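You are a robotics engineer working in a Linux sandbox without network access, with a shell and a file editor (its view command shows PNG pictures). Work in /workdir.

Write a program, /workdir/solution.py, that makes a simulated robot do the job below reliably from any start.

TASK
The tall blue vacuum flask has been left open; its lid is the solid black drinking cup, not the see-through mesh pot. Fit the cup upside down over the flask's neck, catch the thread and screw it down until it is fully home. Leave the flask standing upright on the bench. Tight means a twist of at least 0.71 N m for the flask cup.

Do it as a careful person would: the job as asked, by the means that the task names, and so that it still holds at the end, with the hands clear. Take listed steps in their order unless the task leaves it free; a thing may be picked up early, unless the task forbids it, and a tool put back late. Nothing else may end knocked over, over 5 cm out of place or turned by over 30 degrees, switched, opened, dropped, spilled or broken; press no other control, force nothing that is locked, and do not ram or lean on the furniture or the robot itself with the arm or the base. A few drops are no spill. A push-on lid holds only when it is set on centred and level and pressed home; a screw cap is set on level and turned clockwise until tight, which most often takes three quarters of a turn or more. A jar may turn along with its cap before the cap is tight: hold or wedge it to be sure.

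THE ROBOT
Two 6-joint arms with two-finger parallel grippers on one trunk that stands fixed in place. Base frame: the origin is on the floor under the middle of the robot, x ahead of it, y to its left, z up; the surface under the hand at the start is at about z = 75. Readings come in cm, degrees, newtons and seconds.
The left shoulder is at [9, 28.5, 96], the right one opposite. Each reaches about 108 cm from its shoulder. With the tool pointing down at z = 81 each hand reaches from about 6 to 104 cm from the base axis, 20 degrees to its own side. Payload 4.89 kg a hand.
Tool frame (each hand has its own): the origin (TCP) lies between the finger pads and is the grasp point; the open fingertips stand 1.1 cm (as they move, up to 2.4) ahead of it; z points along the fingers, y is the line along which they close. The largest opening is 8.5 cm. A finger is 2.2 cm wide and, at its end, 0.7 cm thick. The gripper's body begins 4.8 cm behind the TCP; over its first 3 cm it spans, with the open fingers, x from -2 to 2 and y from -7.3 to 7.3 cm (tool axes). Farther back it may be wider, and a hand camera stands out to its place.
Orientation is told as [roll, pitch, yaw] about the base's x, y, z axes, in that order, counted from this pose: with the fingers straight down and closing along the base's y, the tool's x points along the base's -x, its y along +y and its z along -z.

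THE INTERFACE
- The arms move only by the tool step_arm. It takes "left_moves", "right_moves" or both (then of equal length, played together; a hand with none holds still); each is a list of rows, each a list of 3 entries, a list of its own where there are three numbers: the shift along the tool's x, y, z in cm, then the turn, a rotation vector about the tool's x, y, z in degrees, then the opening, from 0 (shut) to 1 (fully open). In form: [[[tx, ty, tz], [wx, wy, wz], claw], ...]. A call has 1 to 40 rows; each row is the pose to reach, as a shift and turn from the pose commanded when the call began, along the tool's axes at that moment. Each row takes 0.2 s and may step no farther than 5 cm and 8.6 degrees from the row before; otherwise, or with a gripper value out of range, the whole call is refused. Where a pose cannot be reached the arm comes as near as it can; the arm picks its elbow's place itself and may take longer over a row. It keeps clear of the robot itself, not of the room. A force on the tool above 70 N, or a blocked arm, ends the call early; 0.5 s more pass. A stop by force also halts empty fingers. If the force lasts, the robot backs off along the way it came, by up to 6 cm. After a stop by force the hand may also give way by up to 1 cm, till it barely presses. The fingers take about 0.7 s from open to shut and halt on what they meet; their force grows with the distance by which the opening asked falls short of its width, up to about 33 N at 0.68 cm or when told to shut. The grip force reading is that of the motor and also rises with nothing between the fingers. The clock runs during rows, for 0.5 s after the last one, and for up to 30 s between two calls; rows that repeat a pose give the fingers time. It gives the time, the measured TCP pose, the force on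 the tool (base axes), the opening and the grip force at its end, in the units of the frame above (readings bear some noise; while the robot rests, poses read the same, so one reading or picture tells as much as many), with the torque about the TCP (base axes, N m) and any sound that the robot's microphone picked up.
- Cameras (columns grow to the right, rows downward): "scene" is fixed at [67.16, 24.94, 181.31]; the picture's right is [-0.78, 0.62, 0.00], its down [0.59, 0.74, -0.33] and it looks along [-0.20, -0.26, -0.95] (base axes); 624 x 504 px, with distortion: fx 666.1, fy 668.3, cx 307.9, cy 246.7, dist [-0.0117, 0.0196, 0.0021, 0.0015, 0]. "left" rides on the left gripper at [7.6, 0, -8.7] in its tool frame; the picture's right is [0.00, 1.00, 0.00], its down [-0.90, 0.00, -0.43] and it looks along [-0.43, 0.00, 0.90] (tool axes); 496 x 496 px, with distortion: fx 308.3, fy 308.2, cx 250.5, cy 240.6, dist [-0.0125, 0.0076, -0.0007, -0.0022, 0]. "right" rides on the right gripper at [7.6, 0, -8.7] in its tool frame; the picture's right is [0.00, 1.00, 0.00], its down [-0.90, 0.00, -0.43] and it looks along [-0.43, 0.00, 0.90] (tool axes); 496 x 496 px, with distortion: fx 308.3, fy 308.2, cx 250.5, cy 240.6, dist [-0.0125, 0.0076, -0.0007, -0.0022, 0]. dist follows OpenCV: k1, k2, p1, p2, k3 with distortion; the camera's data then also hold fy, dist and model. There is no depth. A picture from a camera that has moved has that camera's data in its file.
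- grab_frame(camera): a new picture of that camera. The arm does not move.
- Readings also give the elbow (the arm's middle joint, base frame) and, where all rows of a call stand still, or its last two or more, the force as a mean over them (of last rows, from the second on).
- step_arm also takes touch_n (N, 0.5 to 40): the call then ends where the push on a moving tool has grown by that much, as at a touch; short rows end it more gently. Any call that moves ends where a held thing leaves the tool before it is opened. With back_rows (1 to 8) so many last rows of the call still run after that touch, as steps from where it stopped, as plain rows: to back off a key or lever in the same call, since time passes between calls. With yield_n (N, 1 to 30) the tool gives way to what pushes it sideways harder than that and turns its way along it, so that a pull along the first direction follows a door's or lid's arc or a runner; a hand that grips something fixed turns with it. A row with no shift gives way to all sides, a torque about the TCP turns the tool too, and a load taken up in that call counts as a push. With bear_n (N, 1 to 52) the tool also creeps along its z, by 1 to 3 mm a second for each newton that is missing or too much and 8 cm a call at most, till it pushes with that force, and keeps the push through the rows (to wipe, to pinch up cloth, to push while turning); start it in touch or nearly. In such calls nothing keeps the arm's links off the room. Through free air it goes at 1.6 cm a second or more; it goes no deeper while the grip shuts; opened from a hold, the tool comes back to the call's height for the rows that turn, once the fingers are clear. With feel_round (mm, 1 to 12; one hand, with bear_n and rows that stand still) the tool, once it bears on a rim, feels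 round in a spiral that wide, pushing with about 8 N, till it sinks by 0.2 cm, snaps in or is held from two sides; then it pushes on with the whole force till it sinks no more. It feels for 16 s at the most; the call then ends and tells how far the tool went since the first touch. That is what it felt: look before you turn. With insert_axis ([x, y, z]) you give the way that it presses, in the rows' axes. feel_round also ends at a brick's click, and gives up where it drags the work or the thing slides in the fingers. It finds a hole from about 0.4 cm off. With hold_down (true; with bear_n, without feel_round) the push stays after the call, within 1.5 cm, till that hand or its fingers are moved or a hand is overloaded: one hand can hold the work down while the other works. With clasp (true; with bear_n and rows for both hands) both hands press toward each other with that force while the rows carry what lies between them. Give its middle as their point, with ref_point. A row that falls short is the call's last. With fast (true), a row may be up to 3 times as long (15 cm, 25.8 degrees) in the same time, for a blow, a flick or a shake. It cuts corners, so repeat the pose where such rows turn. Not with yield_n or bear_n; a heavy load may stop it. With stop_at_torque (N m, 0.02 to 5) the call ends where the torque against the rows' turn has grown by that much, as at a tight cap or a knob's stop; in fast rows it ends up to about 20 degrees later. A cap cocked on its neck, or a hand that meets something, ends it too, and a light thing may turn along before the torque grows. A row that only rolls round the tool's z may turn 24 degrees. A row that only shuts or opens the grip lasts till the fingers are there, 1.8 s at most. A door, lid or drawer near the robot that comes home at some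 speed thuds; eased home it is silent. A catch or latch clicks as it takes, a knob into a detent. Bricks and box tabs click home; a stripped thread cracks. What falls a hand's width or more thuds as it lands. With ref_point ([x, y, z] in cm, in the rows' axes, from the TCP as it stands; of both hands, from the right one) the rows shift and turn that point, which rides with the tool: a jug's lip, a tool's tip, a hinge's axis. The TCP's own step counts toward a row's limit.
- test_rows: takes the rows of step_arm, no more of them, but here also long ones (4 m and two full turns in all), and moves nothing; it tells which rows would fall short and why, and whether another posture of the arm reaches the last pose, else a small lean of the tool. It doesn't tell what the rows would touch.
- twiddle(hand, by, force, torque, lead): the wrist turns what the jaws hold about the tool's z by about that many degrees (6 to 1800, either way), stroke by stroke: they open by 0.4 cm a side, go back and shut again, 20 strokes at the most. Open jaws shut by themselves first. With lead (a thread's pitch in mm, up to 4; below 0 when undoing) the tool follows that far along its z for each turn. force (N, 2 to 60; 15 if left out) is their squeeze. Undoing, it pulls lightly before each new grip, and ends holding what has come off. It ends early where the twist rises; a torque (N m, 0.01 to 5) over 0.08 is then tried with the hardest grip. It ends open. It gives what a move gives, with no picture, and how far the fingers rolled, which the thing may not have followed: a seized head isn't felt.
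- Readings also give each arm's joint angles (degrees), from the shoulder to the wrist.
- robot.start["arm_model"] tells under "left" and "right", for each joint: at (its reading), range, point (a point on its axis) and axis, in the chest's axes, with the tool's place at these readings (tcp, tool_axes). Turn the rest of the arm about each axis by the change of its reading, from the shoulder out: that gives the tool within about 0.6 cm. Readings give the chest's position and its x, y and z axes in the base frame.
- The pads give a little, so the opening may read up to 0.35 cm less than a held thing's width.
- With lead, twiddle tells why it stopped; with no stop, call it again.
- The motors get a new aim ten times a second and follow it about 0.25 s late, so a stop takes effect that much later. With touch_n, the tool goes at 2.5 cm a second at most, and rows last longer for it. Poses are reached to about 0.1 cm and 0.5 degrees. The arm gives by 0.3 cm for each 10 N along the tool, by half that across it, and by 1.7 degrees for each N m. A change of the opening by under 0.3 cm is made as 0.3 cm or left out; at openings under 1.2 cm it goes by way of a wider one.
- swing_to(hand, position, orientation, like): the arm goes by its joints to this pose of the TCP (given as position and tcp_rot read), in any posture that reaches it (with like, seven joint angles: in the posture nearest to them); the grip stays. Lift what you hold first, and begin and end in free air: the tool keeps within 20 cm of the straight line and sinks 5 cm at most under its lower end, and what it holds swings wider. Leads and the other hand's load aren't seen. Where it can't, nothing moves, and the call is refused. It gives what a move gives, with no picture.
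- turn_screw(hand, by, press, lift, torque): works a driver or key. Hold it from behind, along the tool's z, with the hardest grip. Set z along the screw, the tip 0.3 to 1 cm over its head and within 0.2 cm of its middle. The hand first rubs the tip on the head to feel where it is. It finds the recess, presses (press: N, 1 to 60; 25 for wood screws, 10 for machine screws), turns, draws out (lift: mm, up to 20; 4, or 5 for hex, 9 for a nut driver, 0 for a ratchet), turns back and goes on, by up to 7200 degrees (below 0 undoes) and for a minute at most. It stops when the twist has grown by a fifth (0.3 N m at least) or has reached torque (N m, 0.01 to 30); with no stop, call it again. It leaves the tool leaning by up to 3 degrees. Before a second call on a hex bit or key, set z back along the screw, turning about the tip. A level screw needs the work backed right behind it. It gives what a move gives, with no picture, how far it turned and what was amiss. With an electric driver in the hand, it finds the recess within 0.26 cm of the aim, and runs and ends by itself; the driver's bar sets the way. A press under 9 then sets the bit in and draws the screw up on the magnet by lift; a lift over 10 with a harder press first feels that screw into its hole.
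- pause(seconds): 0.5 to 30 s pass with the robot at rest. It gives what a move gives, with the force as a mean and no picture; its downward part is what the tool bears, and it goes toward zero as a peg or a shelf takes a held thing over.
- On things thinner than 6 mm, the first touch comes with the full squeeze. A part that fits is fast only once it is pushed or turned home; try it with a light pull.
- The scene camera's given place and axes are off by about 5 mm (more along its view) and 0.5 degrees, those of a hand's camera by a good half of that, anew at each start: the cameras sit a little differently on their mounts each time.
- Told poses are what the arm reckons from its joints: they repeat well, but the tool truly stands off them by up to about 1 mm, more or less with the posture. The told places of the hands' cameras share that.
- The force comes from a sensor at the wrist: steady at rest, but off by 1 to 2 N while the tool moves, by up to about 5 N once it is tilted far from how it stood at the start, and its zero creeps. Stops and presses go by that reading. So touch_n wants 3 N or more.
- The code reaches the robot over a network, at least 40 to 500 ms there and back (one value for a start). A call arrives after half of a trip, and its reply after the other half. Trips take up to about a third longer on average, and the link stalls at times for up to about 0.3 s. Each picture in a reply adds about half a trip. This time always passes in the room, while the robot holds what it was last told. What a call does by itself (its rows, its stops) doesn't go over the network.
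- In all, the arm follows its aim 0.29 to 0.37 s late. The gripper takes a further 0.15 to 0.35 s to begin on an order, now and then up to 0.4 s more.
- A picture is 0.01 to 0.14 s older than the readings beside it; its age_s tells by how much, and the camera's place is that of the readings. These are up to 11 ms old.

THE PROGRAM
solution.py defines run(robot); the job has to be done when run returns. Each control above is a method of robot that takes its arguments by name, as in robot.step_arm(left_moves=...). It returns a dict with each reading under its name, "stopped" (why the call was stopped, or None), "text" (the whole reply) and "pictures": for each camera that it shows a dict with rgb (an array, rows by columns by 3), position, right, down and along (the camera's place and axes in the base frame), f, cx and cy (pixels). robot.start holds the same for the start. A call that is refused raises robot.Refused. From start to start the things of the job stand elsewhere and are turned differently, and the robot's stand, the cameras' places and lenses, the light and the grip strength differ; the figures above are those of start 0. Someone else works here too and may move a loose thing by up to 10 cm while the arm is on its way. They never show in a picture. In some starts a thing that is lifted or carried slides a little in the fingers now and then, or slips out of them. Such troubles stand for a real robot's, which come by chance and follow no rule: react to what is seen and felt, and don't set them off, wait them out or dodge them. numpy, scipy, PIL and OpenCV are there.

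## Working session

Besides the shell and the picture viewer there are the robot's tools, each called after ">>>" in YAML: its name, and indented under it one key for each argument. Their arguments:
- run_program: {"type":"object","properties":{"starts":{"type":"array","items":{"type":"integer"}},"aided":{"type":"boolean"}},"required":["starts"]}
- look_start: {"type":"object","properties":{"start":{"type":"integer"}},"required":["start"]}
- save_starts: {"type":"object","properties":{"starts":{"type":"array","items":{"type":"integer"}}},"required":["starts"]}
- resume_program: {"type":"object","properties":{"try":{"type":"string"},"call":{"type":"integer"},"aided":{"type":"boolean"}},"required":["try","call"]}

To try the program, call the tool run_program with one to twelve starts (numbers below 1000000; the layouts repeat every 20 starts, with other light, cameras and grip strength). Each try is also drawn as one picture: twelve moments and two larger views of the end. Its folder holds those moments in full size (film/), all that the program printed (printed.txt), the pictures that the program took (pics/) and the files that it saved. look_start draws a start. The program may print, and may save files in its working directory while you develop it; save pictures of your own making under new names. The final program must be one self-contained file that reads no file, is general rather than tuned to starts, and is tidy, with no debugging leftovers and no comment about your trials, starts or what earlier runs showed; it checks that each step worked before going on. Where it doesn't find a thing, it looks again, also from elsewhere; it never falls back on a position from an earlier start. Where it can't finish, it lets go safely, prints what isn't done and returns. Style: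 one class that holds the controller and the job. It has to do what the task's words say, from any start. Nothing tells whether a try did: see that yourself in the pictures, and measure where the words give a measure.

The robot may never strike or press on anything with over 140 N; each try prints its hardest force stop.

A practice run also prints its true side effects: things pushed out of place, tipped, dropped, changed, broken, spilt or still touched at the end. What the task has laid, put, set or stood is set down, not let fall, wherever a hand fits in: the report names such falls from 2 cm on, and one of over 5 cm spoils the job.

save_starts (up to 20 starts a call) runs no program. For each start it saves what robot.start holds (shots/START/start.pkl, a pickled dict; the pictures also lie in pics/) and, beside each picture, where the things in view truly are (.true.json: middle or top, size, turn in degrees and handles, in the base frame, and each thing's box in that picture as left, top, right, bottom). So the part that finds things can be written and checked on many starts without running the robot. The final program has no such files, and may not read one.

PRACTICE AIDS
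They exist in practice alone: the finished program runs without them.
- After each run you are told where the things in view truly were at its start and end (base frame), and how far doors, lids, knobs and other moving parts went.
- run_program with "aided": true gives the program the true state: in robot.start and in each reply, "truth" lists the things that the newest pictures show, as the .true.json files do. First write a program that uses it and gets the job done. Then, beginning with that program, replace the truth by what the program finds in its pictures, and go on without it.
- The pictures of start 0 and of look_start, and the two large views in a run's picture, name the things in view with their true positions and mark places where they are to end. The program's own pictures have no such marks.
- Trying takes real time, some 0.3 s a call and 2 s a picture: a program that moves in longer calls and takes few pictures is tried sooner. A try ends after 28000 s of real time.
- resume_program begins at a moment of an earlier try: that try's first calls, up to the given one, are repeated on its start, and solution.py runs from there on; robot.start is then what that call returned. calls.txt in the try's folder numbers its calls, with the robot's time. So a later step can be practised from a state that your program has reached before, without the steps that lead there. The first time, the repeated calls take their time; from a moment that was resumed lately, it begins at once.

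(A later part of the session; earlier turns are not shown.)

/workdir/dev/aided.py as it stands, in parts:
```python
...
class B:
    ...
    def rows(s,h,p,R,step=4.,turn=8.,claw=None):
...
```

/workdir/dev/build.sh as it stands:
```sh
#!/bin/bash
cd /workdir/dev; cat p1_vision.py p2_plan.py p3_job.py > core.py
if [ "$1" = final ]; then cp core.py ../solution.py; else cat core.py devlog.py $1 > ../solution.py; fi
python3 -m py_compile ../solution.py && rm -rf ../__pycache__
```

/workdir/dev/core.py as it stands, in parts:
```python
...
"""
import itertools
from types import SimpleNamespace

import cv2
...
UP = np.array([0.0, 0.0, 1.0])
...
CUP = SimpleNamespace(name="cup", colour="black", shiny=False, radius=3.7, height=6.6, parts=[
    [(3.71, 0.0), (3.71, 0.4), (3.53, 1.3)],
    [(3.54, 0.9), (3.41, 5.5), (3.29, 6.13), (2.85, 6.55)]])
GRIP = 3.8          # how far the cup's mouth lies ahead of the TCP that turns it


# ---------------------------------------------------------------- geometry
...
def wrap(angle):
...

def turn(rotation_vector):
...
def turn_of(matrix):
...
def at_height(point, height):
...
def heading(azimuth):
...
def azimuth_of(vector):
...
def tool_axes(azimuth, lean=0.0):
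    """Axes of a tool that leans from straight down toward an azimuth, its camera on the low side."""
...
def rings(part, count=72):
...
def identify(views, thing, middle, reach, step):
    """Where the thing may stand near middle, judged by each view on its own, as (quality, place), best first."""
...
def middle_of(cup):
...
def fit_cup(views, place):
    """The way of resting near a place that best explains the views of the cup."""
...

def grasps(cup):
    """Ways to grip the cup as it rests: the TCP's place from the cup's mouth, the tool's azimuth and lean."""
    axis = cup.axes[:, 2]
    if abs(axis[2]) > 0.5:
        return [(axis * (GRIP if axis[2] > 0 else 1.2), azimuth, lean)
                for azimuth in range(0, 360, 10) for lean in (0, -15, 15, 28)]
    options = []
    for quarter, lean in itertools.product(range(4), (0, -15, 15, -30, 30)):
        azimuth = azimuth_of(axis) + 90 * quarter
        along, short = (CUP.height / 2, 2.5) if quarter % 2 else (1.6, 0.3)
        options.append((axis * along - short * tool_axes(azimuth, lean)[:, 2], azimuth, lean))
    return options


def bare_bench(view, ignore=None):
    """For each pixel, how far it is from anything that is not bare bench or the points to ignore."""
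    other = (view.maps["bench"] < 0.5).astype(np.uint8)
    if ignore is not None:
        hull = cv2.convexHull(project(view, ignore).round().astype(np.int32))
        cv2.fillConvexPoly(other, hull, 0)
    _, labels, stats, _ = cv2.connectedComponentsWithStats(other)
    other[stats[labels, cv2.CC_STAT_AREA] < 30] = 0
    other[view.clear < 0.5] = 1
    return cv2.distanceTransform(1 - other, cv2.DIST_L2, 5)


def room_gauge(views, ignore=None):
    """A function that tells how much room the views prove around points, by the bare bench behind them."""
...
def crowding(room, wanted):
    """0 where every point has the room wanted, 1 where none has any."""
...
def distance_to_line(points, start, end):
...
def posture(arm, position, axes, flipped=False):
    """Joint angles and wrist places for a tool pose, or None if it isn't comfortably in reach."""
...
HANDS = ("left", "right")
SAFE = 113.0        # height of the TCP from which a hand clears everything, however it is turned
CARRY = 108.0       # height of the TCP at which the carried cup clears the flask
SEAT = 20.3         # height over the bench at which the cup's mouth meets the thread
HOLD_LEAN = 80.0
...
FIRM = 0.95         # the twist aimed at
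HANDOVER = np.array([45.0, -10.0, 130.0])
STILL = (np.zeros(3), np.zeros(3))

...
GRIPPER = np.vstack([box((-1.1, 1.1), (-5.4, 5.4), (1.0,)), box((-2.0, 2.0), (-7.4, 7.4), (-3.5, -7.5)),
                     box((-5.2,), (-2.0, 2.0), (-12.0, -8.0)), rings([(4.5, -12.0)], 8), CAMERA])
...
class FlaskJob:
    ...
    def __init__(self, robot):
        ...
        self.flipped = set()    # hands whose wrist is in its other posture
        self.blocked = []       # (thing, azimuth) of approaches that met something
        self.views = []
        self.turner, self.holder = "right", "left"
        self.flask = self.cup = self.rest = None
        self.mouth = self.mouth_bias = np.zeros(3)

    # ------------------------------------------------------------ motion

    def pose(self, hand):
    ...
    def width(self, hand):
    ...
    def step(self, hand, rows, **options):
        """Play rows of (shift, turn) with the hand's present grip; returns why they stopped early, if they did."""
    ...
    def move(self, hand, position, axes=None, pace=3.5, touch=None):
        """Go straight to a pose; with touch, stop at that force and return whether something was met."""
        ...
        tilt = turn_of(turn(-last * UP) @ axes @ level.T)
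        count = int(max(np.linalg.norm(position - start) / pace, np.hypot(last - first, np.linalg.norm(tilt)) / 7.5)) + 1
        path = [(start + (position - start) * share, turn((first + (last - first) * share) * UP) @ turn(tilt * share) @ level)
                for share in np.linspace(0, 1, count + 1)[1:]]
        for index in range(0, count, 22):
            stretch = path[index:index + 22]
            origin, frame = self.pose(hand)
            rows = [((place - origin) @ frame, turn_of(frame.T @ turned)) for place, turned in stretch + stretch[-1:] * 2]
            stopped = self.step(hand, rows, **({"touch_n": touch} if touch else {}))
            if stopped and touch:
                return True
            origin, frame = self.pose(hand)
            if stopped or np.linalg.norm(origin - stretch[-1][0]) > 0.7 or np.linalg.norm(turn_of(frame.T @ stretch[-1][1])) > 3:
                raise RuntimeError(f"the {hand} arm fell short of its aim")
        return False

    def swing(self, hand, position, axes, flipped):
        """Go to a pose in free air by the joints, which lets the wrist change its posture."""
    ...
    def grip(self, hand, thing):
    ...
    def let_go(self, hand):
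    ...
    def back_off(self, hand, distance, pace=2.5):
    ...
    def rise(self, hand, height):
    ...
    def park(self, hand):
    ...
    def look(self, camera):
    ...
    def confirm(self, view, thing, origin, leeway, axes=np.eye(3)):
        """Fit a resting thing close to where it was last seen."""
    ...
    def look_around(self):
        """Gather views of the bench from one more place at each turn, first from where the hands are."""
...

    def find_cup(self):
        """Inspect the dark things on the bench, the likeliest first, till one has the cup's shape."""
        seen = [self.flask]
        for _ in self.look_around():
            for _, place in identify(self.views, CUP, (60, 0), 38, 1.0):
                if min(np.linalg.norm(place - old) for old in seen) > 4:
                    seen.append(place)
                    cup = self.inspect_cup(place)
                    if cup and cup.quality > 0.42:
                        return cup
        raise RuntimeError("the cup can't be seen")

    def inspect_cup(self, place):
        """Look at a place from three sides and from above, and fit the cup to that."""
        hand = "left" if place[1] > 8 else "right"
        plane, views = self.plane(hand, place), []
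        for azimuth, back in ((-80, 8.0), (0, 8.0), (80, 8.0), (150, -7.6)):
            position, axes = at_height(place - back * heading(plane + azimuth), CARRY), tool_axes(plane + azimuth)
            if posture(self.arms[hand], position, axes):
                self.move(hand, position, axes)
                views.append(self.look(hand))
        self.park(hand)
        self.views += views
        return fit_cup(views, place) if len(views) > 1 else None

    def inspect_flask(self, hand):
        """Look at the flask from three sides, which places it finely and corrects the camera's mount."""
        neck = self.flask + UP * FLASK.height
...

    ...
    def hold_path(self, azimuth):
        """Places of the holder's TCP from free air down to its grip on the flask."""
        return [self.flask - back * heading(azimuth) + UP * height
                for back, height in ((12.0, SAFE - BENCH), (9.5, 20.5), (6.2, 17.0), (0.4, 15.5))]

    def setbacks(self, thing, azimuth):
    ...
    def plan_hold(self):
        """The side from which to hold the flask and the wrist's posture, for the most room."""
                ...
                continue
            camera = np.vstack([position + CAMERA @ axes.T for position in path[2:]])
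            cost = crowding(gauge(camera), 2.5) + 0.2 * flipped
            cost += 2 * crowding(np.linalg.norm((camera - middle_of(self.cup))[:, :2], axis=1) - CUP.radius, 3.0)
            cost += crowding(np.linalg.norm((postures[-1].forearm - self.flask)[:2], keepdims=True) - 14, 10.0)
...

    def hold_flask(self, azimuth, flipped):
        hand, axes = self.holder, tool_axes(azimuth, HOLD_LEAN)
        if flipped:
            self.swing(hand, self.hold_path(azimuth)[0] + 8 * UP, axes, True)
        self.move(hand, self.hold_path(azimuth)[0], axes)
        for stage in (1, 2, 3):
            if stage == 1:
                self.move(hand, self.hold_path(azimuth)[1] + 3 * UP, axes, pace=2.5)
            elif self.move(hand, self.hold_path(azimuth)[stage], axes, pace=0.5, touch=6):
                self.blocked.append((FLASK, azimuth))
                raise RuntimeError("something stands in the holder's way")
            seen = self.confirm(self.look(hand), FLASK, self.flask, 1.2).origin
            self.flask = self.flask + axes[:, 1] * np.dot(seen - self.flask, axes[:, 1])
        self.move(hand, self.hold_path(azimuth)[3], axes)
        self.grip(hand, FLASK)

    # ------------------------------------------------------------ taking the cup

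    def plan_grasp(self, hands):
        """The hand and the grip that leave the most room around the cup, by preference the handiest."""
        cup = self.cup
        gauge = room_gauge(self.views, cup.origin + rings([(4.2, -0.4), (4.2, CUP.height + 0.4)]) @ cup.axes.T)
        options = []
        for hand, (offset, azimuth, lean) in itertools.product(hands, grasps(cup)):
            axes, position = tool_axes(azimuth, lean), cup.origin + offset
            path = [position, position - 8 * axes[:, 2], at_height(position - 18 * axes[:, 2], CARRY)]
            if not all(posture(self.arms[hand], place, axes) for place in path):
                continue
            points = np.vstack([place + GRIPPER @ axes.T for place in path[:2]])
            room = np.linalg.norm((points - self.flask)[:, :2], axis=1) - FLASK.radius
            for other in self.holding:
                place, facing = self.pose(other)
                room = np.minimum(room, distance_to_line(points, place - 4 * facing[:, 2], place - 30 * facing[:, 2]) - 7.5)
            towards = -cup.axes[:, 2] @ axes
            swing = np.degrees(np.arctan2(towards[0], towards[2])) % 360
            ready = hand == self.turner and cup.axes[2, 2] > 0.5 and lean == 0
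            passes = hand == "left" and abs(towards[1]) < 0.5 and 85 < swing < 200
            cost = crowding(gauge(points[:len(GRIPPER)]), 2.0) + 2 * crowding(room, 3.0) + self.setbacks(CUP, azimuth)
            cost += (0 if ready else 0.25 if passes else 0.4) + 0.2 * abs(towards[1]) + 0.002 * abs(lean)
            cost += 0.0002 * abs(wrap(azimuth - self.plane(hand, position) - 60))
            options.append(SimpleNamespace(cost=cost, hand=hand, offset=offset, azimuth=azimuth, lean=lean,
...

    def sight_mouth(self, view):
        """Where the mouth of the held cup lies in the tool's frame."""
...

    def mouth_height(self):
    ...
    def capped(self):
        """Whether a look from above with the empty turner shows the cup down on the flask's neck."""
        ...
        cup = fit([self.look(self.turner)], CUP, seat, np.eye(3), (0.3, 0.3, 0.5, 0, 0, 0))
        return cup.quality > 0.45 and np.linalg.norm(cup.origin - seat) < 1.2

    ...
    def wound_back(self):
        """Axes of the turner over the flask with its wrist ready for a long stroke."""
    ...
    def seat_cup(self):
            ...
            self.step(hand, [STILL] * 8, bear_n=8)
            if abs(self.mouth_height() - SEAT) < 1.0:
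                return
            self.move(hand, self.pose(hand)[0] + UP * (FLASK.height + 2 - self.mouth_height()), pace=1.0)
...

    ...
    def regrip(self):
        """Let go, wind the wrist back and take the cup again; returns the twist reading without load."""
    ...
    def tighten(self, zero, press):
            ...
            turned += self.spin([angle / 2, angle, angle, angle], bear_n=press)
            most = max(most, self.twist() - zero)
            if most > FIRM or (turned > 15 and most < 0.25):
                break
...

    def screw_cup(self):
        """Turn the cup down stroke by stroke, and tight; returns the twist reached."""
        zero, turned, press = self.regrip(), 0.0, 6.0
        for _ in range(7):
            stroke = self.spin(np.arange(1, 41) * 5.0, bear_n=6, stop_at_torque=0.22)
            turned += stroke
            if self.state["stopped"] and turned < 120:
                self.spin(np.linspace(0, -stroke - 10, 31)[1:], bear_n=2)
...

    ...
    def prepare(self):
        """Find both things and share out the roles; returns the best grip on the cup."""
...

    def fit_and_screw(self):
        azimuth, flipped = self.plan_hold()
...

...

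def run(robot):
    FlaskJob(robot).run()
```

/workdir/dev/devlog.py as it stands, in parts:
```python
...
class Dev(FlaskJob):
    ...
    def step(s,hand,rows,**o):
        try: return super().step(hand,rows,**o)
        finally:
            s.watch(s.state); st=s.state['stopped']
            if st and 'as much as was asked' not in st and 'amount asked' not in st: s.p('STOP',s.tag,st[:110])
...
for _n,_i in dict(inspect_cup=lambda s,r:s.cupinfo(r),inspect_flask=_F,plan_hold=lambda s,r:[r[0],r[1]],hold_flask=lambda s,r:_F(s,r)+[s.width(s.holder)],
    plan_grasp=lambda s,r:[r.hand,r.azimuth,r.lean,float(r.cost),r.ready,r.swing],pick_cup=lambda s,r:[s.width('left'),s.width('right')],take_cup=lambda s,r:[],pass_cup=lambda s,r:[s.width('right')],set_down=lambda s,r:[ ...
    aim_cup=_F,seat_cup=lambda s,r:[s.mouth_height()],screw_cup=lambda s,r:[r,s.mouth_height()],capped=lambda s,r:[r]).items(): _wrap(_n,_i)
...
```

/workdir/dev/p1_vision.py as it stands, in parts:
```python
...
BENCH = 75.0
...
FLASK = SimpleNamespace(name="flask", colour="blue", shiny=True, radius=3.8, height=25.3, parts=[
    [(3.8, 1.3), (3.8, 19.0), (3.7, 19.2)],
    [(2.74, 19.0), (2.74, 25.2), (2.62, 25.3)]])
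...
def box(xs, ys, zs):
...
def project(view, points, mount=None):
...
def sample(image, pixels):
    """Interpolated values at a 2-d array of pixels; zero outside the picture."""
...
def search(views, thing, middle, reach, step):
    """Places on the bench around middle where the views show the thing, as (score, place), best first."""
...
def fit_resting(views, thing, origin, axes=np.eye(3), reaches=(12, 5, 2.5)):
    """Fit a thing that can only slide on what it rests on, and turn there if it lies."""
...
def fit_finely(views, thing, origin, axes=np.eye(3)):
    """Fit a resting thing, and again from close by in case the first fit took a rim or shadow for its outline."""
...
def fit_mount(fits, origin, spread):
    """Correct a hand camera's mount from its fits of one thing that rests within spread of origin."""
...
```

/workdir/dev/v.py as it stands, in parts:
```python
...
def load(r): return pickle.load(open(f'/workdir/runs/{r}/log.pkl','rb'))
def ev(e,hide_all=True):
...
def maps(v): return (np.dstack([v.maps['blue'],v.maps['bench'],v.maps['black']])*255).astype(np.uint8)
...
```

View /workdir/dev/t.png

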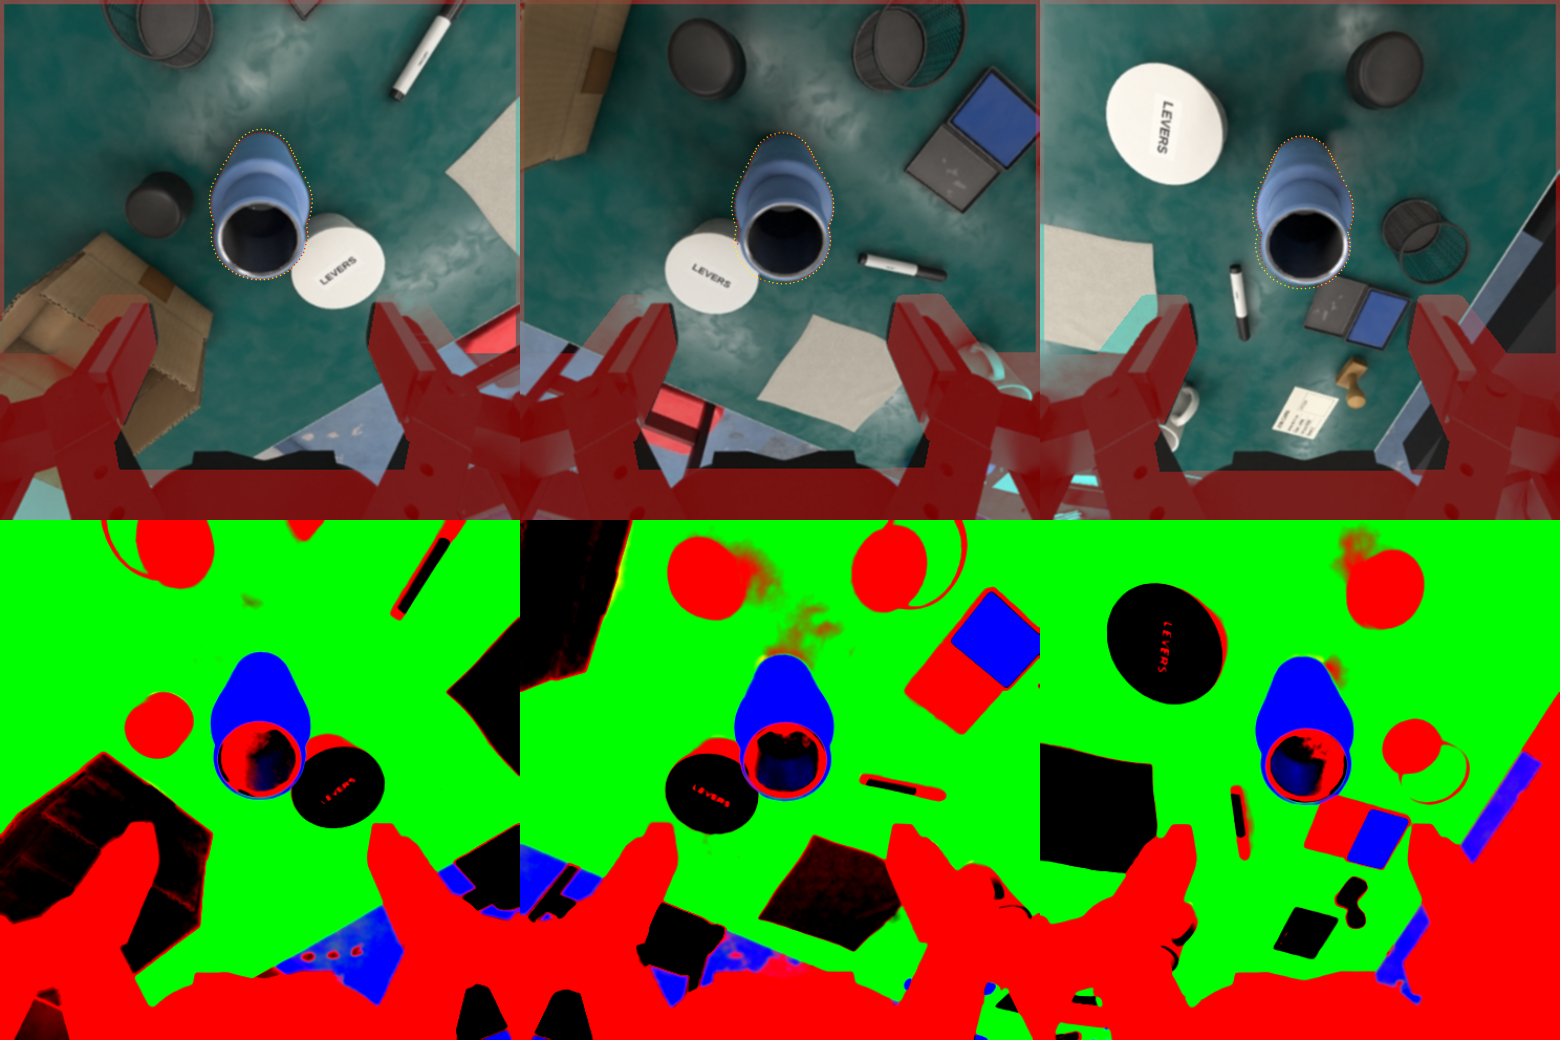

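```bash
cd /workdir/dev; mkdir -p old; cp p1_vision.py p2_plan.py p3_job.py devlog.py slip.py old/; cat > z.py <<'E'
from v import *
import glob
# bench outline from scene views, and quality of the mount fits
for r in sorted(glob.glob('/workdir/runs/016*')):
    L=load(r.split('/')[-1]); v=ev(L[0])
    xs=np.arange(10,110,1.); out=[]
    for y in (-10,0,20):
        b=sample(v.maps['bench'],project(v,box(xs,(y,),(BENCH,)))[None])[0]>.5
        run=np.convolve(b,np.ones(4),'valid')==4
        out.append((xs[run.argmax()],xs[len(run)-run[::-1].argmax()+2]))
    qs=[]
    for cam in ('right','left'):
        es=[e for e in L if e['tag']=='inspect_flask' and e['cam']==cam][:3]
        vs=[ev(e) for e in es]; fits=[]
        for vv,e in zip(vs,es):
            vv.mount=vs[0].mount
            near=search([vv],FLASK,e['flask'],2.5,.25); fits.append(fit_finely([vv],FLASK,near[0][1]))
        f=fit_mount(fits,fits[1].origin,1.); vs[0].mount[:]=f.mount
        fits2=[fit_resting([vv],FLASK,f.origin,reaches=(4,2.5)) for vv in vs]
        g=fit_mount(fits2,f.origin,1.)
        qs+=[round(f.quality,2),round(g.quality,2),np.round((g.origin-f.origin)[:2],2).tolist(),np.round(g.mount,2).tolist()]
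    print(r[-3:],out[1],qs)
E
python3 z.py
```

```text
103 (np.float64(37.0), np.float64(90.0)) [np.float64(0.92), np.float64(0.91), [-0.01, -0.0], [-0.06, 0.12, -0.53, -0.43, 0.02, 0.0], np.float64(0.91), np.float64(0.88), [0.0, 0.0], [-0.13, 0.26, 0.43, 0.14, -0.05, -0.0]]
106 (np.float64(30.0), np.float64(99.0)) [np.float64(0.82), np.float64(0.85), [0.01, -0.01], [-0.13, -0.01, 0.38, -0.16, 0.05, 0.05], np.float64(0.94), np.float64(0.93), [-0.0, -0.0], [0.27, -0.19, -0.13, -0.35, 0.14, 0.03]]
108 (np.float64(29.0), np.float64(105.0)) [np.float64(0.9), np.float64(0.9), [-0.0, -0.0], [0.14, 0.21, 0.14, -0.46, -0.12, -0.08], np.float64(0.95), np.float64(0.95), [-0.0, 0.0], [0.16, 0.38, 0.31, 0.09, -0.21, -0.09]]
110 (np.float64(32.0), np.float64(105.0)) [np.float64(0.68), np.float64(0.67), [-0.01, 0.01], [-0.03, 0.6, 0.4, 0.34, 0.14, 0.04], np.float64(0.95), np.float64(0.96), [-0.0, -0.0], [0.3, -0.23, -0.35, 0.06, -0.01, -0.03]]
111 (np.float64(80.0), np.float64(99.0)) [np.float64(0.84), np.float64(0.89), [0.0, 0.0], [0.02, -0.15, 0.38, -0.43, 0.01, 0.02], np.float64(0.92), np.float64(0.91), [0.0, -0.0], [0.34, 0.13, 0.24, -0.2, 0.26, 0.07]]
112 (np.float64(32.0), np.float64(65.0)) [np.float64(0.89), np.float64(0.88), [-0.01, 0.0], [-0.16, 0.23, -0.44, -0.31, 0.19, 0.11], np.float64(0.97), np.float64(0.95), [-0.0, 0.0], [-0.28, -0.08, -0.57, -0.09, -0.07, 0.01]]
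114 (np.float64(36.0), np.float64(109.0)) [np.float64(0.92), np.float64(0.92), [0.0, -0.0], [-0.04, -0.12, -0.05, -0.27, 0.34, 0.19], np.float64(0.98), np.float64(0.96), [-0.0, 0.0], [-0.11, 0.01, 0.05, -0.02, 0.01, 0.02]]
115 (np.float64(81.0), np.float64(95.0)) [np.float64(0.89), np.float64(0.89), [0.0, 0.0], [-0.07, -0.12, 0.19, -0.1, 0.28, 0.15], np.float64(0.95), np.float64(0.94), [-0.0, 0.0], [0.09, 0.15, -0.01, 0.09, -0.18, -0.11]]
116 (np.float64(33.0), np.float64(100.0)) [np.float64(0.9), np.float64(0.94), [0.01, 0.05], [-0.05, -0.1, -1.01, -0.2, 0.36, 0.18], np.float64(0.92), np.float64(0.92), [-0.0, 0.0], [-0.04, -0.34, -0.27, 0.02, 0.17, 0.08]]
117 (np.float64(38.0), np.float64(109.0)) [np.float64(0.94), np.float64(0.93), [-0.0, 0.0], [-0.15, 0.12, 0.0, 0.32, 0.04, 0.03], np.float64(0.94), np.float64(0.91), [0.0, 0.0], [0.21, 0.06, -0.49, -0.36, 0.08, 0.02]]
118 (np.float64(28.0), np.float64(64.0)) [np.float64(0.9), np.float64(0.9), [0.0, -0.0], [0.05, -0.09, 0.01, -0.24, 0.16, 0.07], np.float64(0.96), np.float64(0.93), [0.0, 0.0], [0.05, 0.11, -0.37, -0.29, 0.08, 0.05]]
119 (np.float64(69.0), np.float64(94.0)) [np.float64(0.88), np.float64(0.91), [0.0, -0.0], [-0.18, -0.08, 0.27, -0.45, 0.13, 0.1], np.float64(0.93), np.float64(0.92), [0.0, -0.0], [-0.0, -0.09, -0.1, -0.39, 0.03, 0.03]]
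```

```bash
cd /workdir/dev; python3 - <<'E'
import re
def sub(s,a,b,new):
    i=s.index(a); j=s.index(b,i); return s[:i]+new+s[j:]
def rep(s,a,b):
    assert s.count(a)==1,a; return s.replace(a,b)
s=open('p1_vision.py').read()
s=rep(s,'''GRIP = 3.8          # how far the cup's mouth lies ahead of the TCP that turns it
''','''GRIP = 3.8          # how far the cup's mouth lies ahead of the TCP that turns it
TIP = 35.0          # lean of the grip from which a fallen cup is tipped by a quarter turn
''')
open('p1_vision.py','w').write(s)

s=open('p2_plan.py').read()
s=sub(s,'def grasps(cup):','def bare_bench','''def grip_offset(axis, axes):
    """Where a tool with these axes grips a cup with this axis, from the cup's middle."""
    if abs(axis @ axes[:, 1]) > 0.5:
        return -2.5 * axes[:, 2]
    along = axis @ axes[:, 2]
    return -axis * np.sign(along) * (GRIP - CUP.height / 2 + abs(axis @ axes[:, 0] * along))


def grips(axis):
    """The tool's azimuths and leans with which a resting cup with this axis can be gripped."""
    azimuths = range(0, 360, 10) if abs(axis[2]) > 0.5 else azimuth_of(axis) + np.arange(0, 360, 90)
    return itertools.product(azimuths, (0.0, -15.0, 15.0, TIP))


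''')
open('p2_plan.py','w').write(s)

s=open('p3_job.py').read()
s=rep(s,'HANDOVER = np.array([45.0, -10.0, 130.0])\n','')
s=rep(s,'''        self.blocked = []       # (thing, azimuth) of approaches that met something
''','''        self.blocked = []       # (thing, azimuth) of approaches that came to nothing
''')
s=rep(s,'''        self.mouth = self.mouth_bias = np.zeros(3)
''','''        self.mouth = self.mouth_bias = np.zeros(3)
        self.shifts = 0         # how often in a row the cup was moved without being tipped
        self.turned = 0.0       # how far the cup has been turned on the thread
''')
s=sub(s,'    def find_cup(self):','    def inspect_flask','''    def find_cup(self):
        """Inspect the dark things on the bench, the likeliest first, for the one that has the cup's shape."""
        seen, best = [self.flask], SimpleNamespace(quality=0.0)
        for _ in self.look_around():
            for _, place in identify(self.views, CUP, (63, 0), 36, 1.0):
                if best.quality < 0.6 and min(np.linalg.norm(place - old) for old in seen) > 4:
                    seen.append(place)
                    best = max(best, self.inspect_cup(place) or best, key=lambda cup: cup.quality)
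            if best.quality > 0.42:
                return best
        raise RuntimeError("the cup can't be seen")

    def inspect_cup(self, place):
        """Look at a place from three sides and from above, and fit the cup to that."""
        hand = "left" if place[1] > 8 else "right"
        plane, views = self.plane(hand, place), []
        for azimuth, back in ((-80, 8.0), (0, 8.0), (80, 8.0), (150, -7.6)):
            position, axes = at_height(place - back * heading(plane + azimuth), CARRY), tool_axes(plane + azimuth)
            if posture(self.arms[hand], position, axes):
                with suppress(RuntimeError):
                    self.move(hand, position, axes)
                views.append(self.look(hand))
        self.park(hand)
        self.views += views
        return fit_cup(views, place) if len(views) > 1 else None

''')
s=rep(s,"((12.0, SAFE - BENCH), (9.5, 20.5), (6.2, 17.0), (0.4, 15.5))]","((12.0, SAFE - BENCH), (10.5, 28.5), (9.5, 20.5), (6.2, 17.0), (0.4, 15.5))]")
s=rep(s,"for position in path[2:]])\n            cost = crowding(gauge(camera), 2.5) + 0.2 * flipped\n            cost += 2 * crowding(np.linalg.norm((camera - middle_of(self.cup))[:, :2], axis=1) - CUP.radius, 3.0)",
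 "for position in path[3:]])\n            cost = crowding(gauge(camera), 2.5) + 0.2 * flipped\n            cost += 2 * crowding(np.linalg.norm((camera - middle_of(self.cup))[:, :2], axis=1) - CUP.radius, 3.0)")
s=sub(s,'    def hold_flask(self','    def sight_mouth','''    def hold_flask(self, azimuth, flipped):
        """Come down beside the flask and close in on it, looking again at each stage."""
        hand, axes = self.holder, tool_axes(azimuth, HOLD_LEAN)
        self.blocked.append((FLASK, azimuth))
        if flipped:
            self.swing(hand, self.hold_path(azimuth)[0] + 8 * UP, axes, True)
        self.move(hand, self.hold_path(azimuth)[0], axes)
        for stage, options in ((1, {}), (2, {"pace": 1.0, "touch": 6}), (3, {"pace": 0.5, "touch": 6})):
            if self.move(hand, self.hold_path(azimuth)[stage], axes, **options):
                raise RuntimeError("something stands in the holder's way")
            seen = self.confirm(self.look(hand), FLASK, self.flask, 1.5).origin
            self.flask = self.flask + axes[:, 1] * np.dot(seen - self.flask, axes[:, 1])
        self.move(hand, self.hold_path(azimuth)[4], axes)
        self.grip(hand, FLASK)
        self.blocked.pop()

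    # ------------------------------------------------------------ taking the cup

    def cup_gauge(self):
        return room_gauge(self.views, self.cup.origin + rings([(4.2, -0.4), (4.2, CUP.height + 0.4)]) @ self.cup.axes.T)

    def cramp(self, hand, gauge, position, axes):
        """How cramped a hand is at a pose near the bench and on its way there; infinite if out of reach."""
        path = [position, position - 8 * axes[:, 2], at_height(position - 18 * axes[:, 2], CARRY)]
        postures = [posture(self.arms[hand], place, axes) for place in path]
        if not all(postures):
            return np.inf
        gripper = np.vstack([place + GRIPPER @ axes.T for place in path[:2]])
        wrist = np.array([position - 16 * axes[:, 2], postures[0].wrist, postures[0].knuckle, postures[0].forearm])
        points, girth = np.vstack([gripper, wrist]), np.append(np.zeros(len(gripper)), np.full(len(wrist), 6.0))
        room = distance_to_line(points, self.flask, self.flask + UP * 22) - FLASK.radius
        for other in self.holding:
            place, facing = self.pose(other)
            room = np.minimum(room, distance_to_line(points, place - 4 * facing[:, 2], place - 30 * facing[:, 2]) - 7.5)
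        return crowding(gauge(gripper[:len(GRIPPER)]), 2.0) + 2 * crowding(room - girth, 3.0)

    def plan_grasp(self, hands):
        """The hand and the grip that leave the most room around the cup, by preference one that gets the job on."""
        axis, gauge, options = self.cup.axes[:, 2], self.cup_gauge(), []
        for hand, (azimuth, lean) in itertools.product(hands, grips(axis)):
            axes = tool_axes(azimuth, lean)
            offset = grip_offset(axis, axes)
            ready = hand == self.turner and axis[2] > 0.5 and lean == 0
            tips = lean == TIP and (tool_axes(azimuth, lean - 90) @ axes.T @ axis)[2] > axis[2] + 0.5
            cost = self.cramp(hand, gauge, middle_of(self.cup) + offset, axes) + self.setbacks(CUP, azimuth)
            cost += 0 if ready or tips else 0.3 * (1 + self.shifts) + 0.002 * abs(lean) + 0.1 * abs(axis @ axes[:, 1])
            cost += 0.0002 * abs(wrap(azimuth - self.plane(hand, self.cup.origin) - 60))
            options.append(SimpleNamespace(cost=cost, hand=hand, offset=offset, azimuth=azimuth, lean=lean,
                                           axes=axes, ready=ready, tips=tips))
        best = min(options, key=lambda grasp: grasp.cost)
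        if np.isinf(best.cost):
            raise RuntimeError("the cup is out of reach")
        return best

    def plan_rest(self, grasp):
        """The pose in which to put the cup down on bare bench, with room for this grip and for the next."""
        gauge, options = self.cup_gauge(), []
        spots = box(np.arange(33, 76, 3.0), np.arange(-27, 22, 3.0), (BENCH,))
        room = np.minimum(gauge(spots), np.linalg.norm(spots - self.flask, axis=1) - 8)
        for index, azimuth in itertools.product(np.argsort(-room)[:16], range(0, 360, 20)):
            axes = tool_axes(azimuth, grasp.lean - 90 * grasp.tips)
            change = axes @ grasp.axes.T
            axis = change @ self.cup.axes[:, 2]
            lying = abs(axis[2]) < 0.5
            middle = spots[index] + UP * (CUP.radius if lying else CUP.height / 2)
            position = middle + change @ grasp.offset
            cost = self.cramp(grasp.hand, gauge, position, axes) + 2 * crowding(room[index:index + 1], 11.0)
            if lying:
                after = tool_axes(azimuth_of(-axis), TIP)
                cost += min(self.cramp(hand, gauge, middle + grip_offset(axis, after), after) for hand in HANDS)
            options.append((cost, position, axes))
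        cost, position, axes = min(options, key=lambda option: option[0])
        if np.isinf(cost):
            raise RuntimeError("there is nowhere to put the cup")
        return position, axes

    def pick_cup(self, grasp):
        """Come down on the cup, looking again on the way, and grip it."""
        hand = grasp.hand

        def aim(back):
            return middle_of(self.cup) + grasp.offset - back * grasp.axes[:, 2]

        self.blocked.append((CUP, grasp.azimuth))
        self.move(hand, at_height(aim(18), CARRY), grasp.axes)
        for back in (18, 7, 0):
            self.cup = self.confirm(self.look(hand), CUP, self.cup.origin, 1.2, self.cup.axes)
            if self.move(hand, aim(back), grasp.axes, **({"pace": 0.8, "touch": 5} if back < 18 else {})):
                raise RuntimeError("something stands in the way to the cup")
        self.grip(hand, CUP)
        self.rest = self.pose(hand)
        self.blocked = [approach for approach in self.blocked if approach[0] is not CUP]

    def take_cup(self):
        """Grip the upturned cup from above, note how it sits in the hand, and lift it."""
        grasp = self.plan_grasp([self.turner])
        if not grasp.ready:
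            raise RuntimeError("there is no room over the cup")
        self.pick_cup(grasp)
        position, axes = self.pose(self.turner)
        self.mouth, self.mouth_bias = (self.cup.origin - position) @ axes * [1, 0, 1], np.zeros(3)
        self.mouth_bias = self.sight_mouth(self.look(self.turner)) - self.mouth
        self.move(self.turner, at_height(position, CARRY), pace=2.5)

    def fetch_cup(self, grasp):
        """Bring a cup that is hemmed in or has tumbled to a free place, tipping it toward mouth down if possible."""
        rest = self.plan_rest(grasp)
        self.pick_cup(grasp)
        self.rest = rest
        self.shifts = 0 if grasp.tips else self.shifts + 1
        self.move(grasp.hand, self.pose(grasp.hand)[0] + 1.5 * UP)
        self.back_off(grasp.hand, 12)
        self.rise(grasp.hand, CARRY)
        self.set_down(grasp.hand)

    def set_down(self, hand):
        position, axes = self.rest
        self.move(hand, at_height(position - 8 * axes[:, 2], CARRY + 2), axes)
        self.move(hand, position - 8 * axes[:, 2] + 6 * UP, pace=2.5)
        if not self.move(hand, position + 2.5 * UP, pace=0.8, touch=5):
            self.move(hand, position - 1.5 * UP, pace=0.3, touch=4)
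        self.let_go(hand)
        self.clear_away(hand)

''')
s=rep(s,"            if abs(self.mouth_height() - SEAT) < 1.0:\n                return","            if -1.0 < self.mouth_height() - SEAT < 2.0:\n                self.turned = 0.0\n                return")
s=rep(s,"            most = max(most, self.twist() - zero)\n            if most > FIRM or (turned > 15 and most < 0.25):",
"            twist = self.twist() - zero\n            most = max(most, twist)\n            if most > FIRM or (most > FIRM - 0.07 and twist < most) or (turned > 15 and most < 0.25):")
s=rep(s,"zero, turned, press = self.regrip(), 0.0, 6.0","zero, press = self.regrip(), 6.0")
s=rep(s,'''            turned += stroke
            if self.state["stopped"] and turned < 120:''','''            self.turned += stroke
            if self.state["stopped"] and self.turned < 120:''')
s=sub(s,'    def fit_and_screw(self):','def run(robot)','''    def fit_cup_on(self):
        """Steady the flask and set the cup on its neck; the cup is taken first if it is in the holder's way."""
        azimuth, flipped = self.plan_hold()
        if np.dot(self.cup.origin - self.flask, heading(azimuth)) > 0:
            self.hold_flask(azimuth, flipped)
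        self.take_cup()
        if self.holder not in self.holding:
            self.park(self.turner)
            self.hold_flask(azimuth, flipped)
        self.seat_cup()

    def attempt(self):
        """Take the job on from how things stand; returns the twist once the cup is tight."""
        if self.cup and self.capped():
            self.park(self.turner)
            self.hold_flask(*self.plan_hold())
            self.move(self.turner, at_height(self.flask, CARRY), self.wound_back())
        else:
            grasp = self.prepare()
            if not grasp.ready:
                return self.fetch_cup(grasp)
            self.fit_cup_on()
        twist = self.screw_cup()
        self.let_go(self.holder)
        if not self.capped():
            raise RuntimeError("the cup isn't on the flask")
        return twist

    def clear_away(self, hand):
        """Take a hand back the way that it came, up, and out to its side."""
        position, axes = self.pose(hand)
        if position[2] < CARRY - 4 and axes[2, 2] > -0.3:
            for place in self.hold_path(azimuth_of(axes[:, 2]))[3::-1]:
                if place[2] > self.pose(hand)[0][2] + 0.5:
                    self.move(hand, place, pace=1.5 if place[2] < BENCH + 25 else 3.5)
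        elif position[2] < BENCH + 12:
            self.back_off(hand, 9)
        self.rise(hand, CARRY)
        self.park(hand)

    def withdraw(self):
        """Let go of the flask and of a cup on its neck, take both hands away, and put a carried cup down."""
        for hand in (self.holder, self.turner):
            position, _ = self.pose(hand)
            if self.holding.get(hand) is not CUP or (np.linalg.norm((position - self.flask)[:2]) < 3
                                                     and self.mouth_height() < FLASK.height - 2):
                self.let_go(hand)
        for hand in (self.turner, self.holder):
            self.clear_away(hand)
        for hand in list(self.holding):
            self.set_down(hand)

    def run(self):
        twist = None
        for _ in range(ATTEMPTS):
            try:
                twist = self.attempt()
            except (RuntimeError, self.robot.Refused) as trouble:
                print(f"Setback: {trouble}.")
            try:
                self.withdraw()
            except (RuntimeError, self.robot.Refused) as trouble:
                print(f"While withdrawing: {trouble}.")
            if twist:
                print(f"Done: the cup is screwed home on the flask with {twist:.2f} N m.")
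                return
        print("Not done: the cup is not screwed tight on the flask.")


''')
s=rep(s,"STILL = (","ATTEMPTS = 14\nSTILL = (")
open('p3_job.py','w').write(s)
s=open('p1_vision.py').read()
s=rep(s,"import itertools\n","import itertools\nfrom contextlib import suppress\n")
open('p1_vision.py','w').write(s)

s=open('devlog.py').read()
s=rep(s,"r.ready,r.swing]","r.ready,r.tips],plan_rest=lambda s,r:[r[0],r[1][:,2]]")
s=rep(s,"pass_cup=lambda s,r:[s.width('right')],","")
s=rep(s,'''        try: return super().step(hand,rows,**o)
        finally:
''','''        p0=s.pose(hand)[0]
        try: return super().step(hand,rows,**o)
        finally:
            if s.tag=='seat_cup' and o: s.qs.append('%s>%.2f%s'%(list(o)[-1][:4],s.mouth_height(),np.round((s.pose(hand)[0]-p0)[:2],2)))
''')
open('devlog.py','w').write(s)
E
./build.sh slip.py; awk 'length>120{print FILENAME": "FNR": "length}' core.py
```

```text
core.py: 545: 121
core.py: 546: 126
core.py: 551: 122
core.py: 556: 129
```

```bash
cd /workdir/dev; python3 - <<'E'
def rep(s,a,b):
    assert s.count(a)==1,a; return s.replace(a,b)
s=open('p3_job.py').read()
s=rep(s,'''        return cup.quality > 0.45 and''','''        self.park(self.turner)
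        return cup.quality > 0.45 and''')
s=rep(s,'''            self.park(self.turner)
            self.hold_flask(*self.plan_hold())''','''            self.hold_flask(*self.plan_hold())''')
s=rep(s,'''        return [self.flask - back * heading(azimuth) + UP * height
                for back, height in ((12.0, SAFE - BENCH), (10.5, 28.5), (9.5, 20.5), (6.2, 17.0), (0.4, 15.5))]''',
'''        stages = ((12.0, SAFE - BENCH), (10.5, 28.5), (9.5, 20.5), (6.2, 17.0), (0.4, 15.5))
        return [self.flask - back * heading(azimuth) + UP * height for back, height in stages]''')
s=rep(s,'''        count = int(max(np.linalg.norm(position - start) / pace, np.hypot(last - first, np.linalg.norm(tilt)) / 7.5)) + 1
        path = [(start + (position - start) * share, turn((first + (last - first) * share) * UP) @ turn(tilt * share) @ level)
                for share in np.linspace(0, 1, count + 1)[1:]]
''','''        shift, sweep = position - start, last - first
        count = int(max(np.linalg.norm(shift) / pace, np.hypot(sweep, np.linalg.norm(tilt)) / 7.5)) + 1
        path = [(start + shift * share, turn((first + sweep * share) * UP) @ turn(tilt * share) @ level)
                for share in np.linspace(0, 1, count + 1)[1:]]
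''')
s=rep(s,'''            rows = [((place - origin) @ frame, turn_of(frame.T @ turned)) for place, turned in stretch + stretch[-1:] * 2]
            stopped = self.step(hand, rows, **({"touch_n": touch} if touch else {}))
            if stopped and touch:
                return True
            origin, frame = self.pose(hand)
            if stopped or np.linalg.norm(origin - stretch[-1][0]) > 0.7 or np.linalg.norm(turn_of(frame.T @ stretch[-1][1])) > 3:
''','''            rows = [((place - origin) @ frame, turn_of(frame.T @ turned)) for place, turned in stretch]
            stopped = self.step(hand, rows + rows[-1:] * 2, **({"touch_n": touch} if touch else {}))
            if stopped and touch:
                return True
            (origin, frame), (place, turned) = self.pose(hand), stretch[-1]
            if stopped or np.linalg.norm(origin - place) > 0.7 or np.linalg.norm(turn_of(frame.T @ turned)) > 3:
''')
open('p3_job.py','w').write(s)
E
./build.sh slip.py; awk 'length>120{print FILENAME": "FNR": "length}' core.py
cat > rep.py <<'E'
import sys,glob,re
for r in sorted(glob.glob(f'/workdir/runs/{sys.argv[1]}*')):
    print('==',r.split('/')[-1])
    for l in open(r+'/printed.txt'):
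        if not re.search('inspect_flask|plan_hold|hold_flask|capped False',l): print(l.rstrip()[:200])
E
```

```text
(no output)
```

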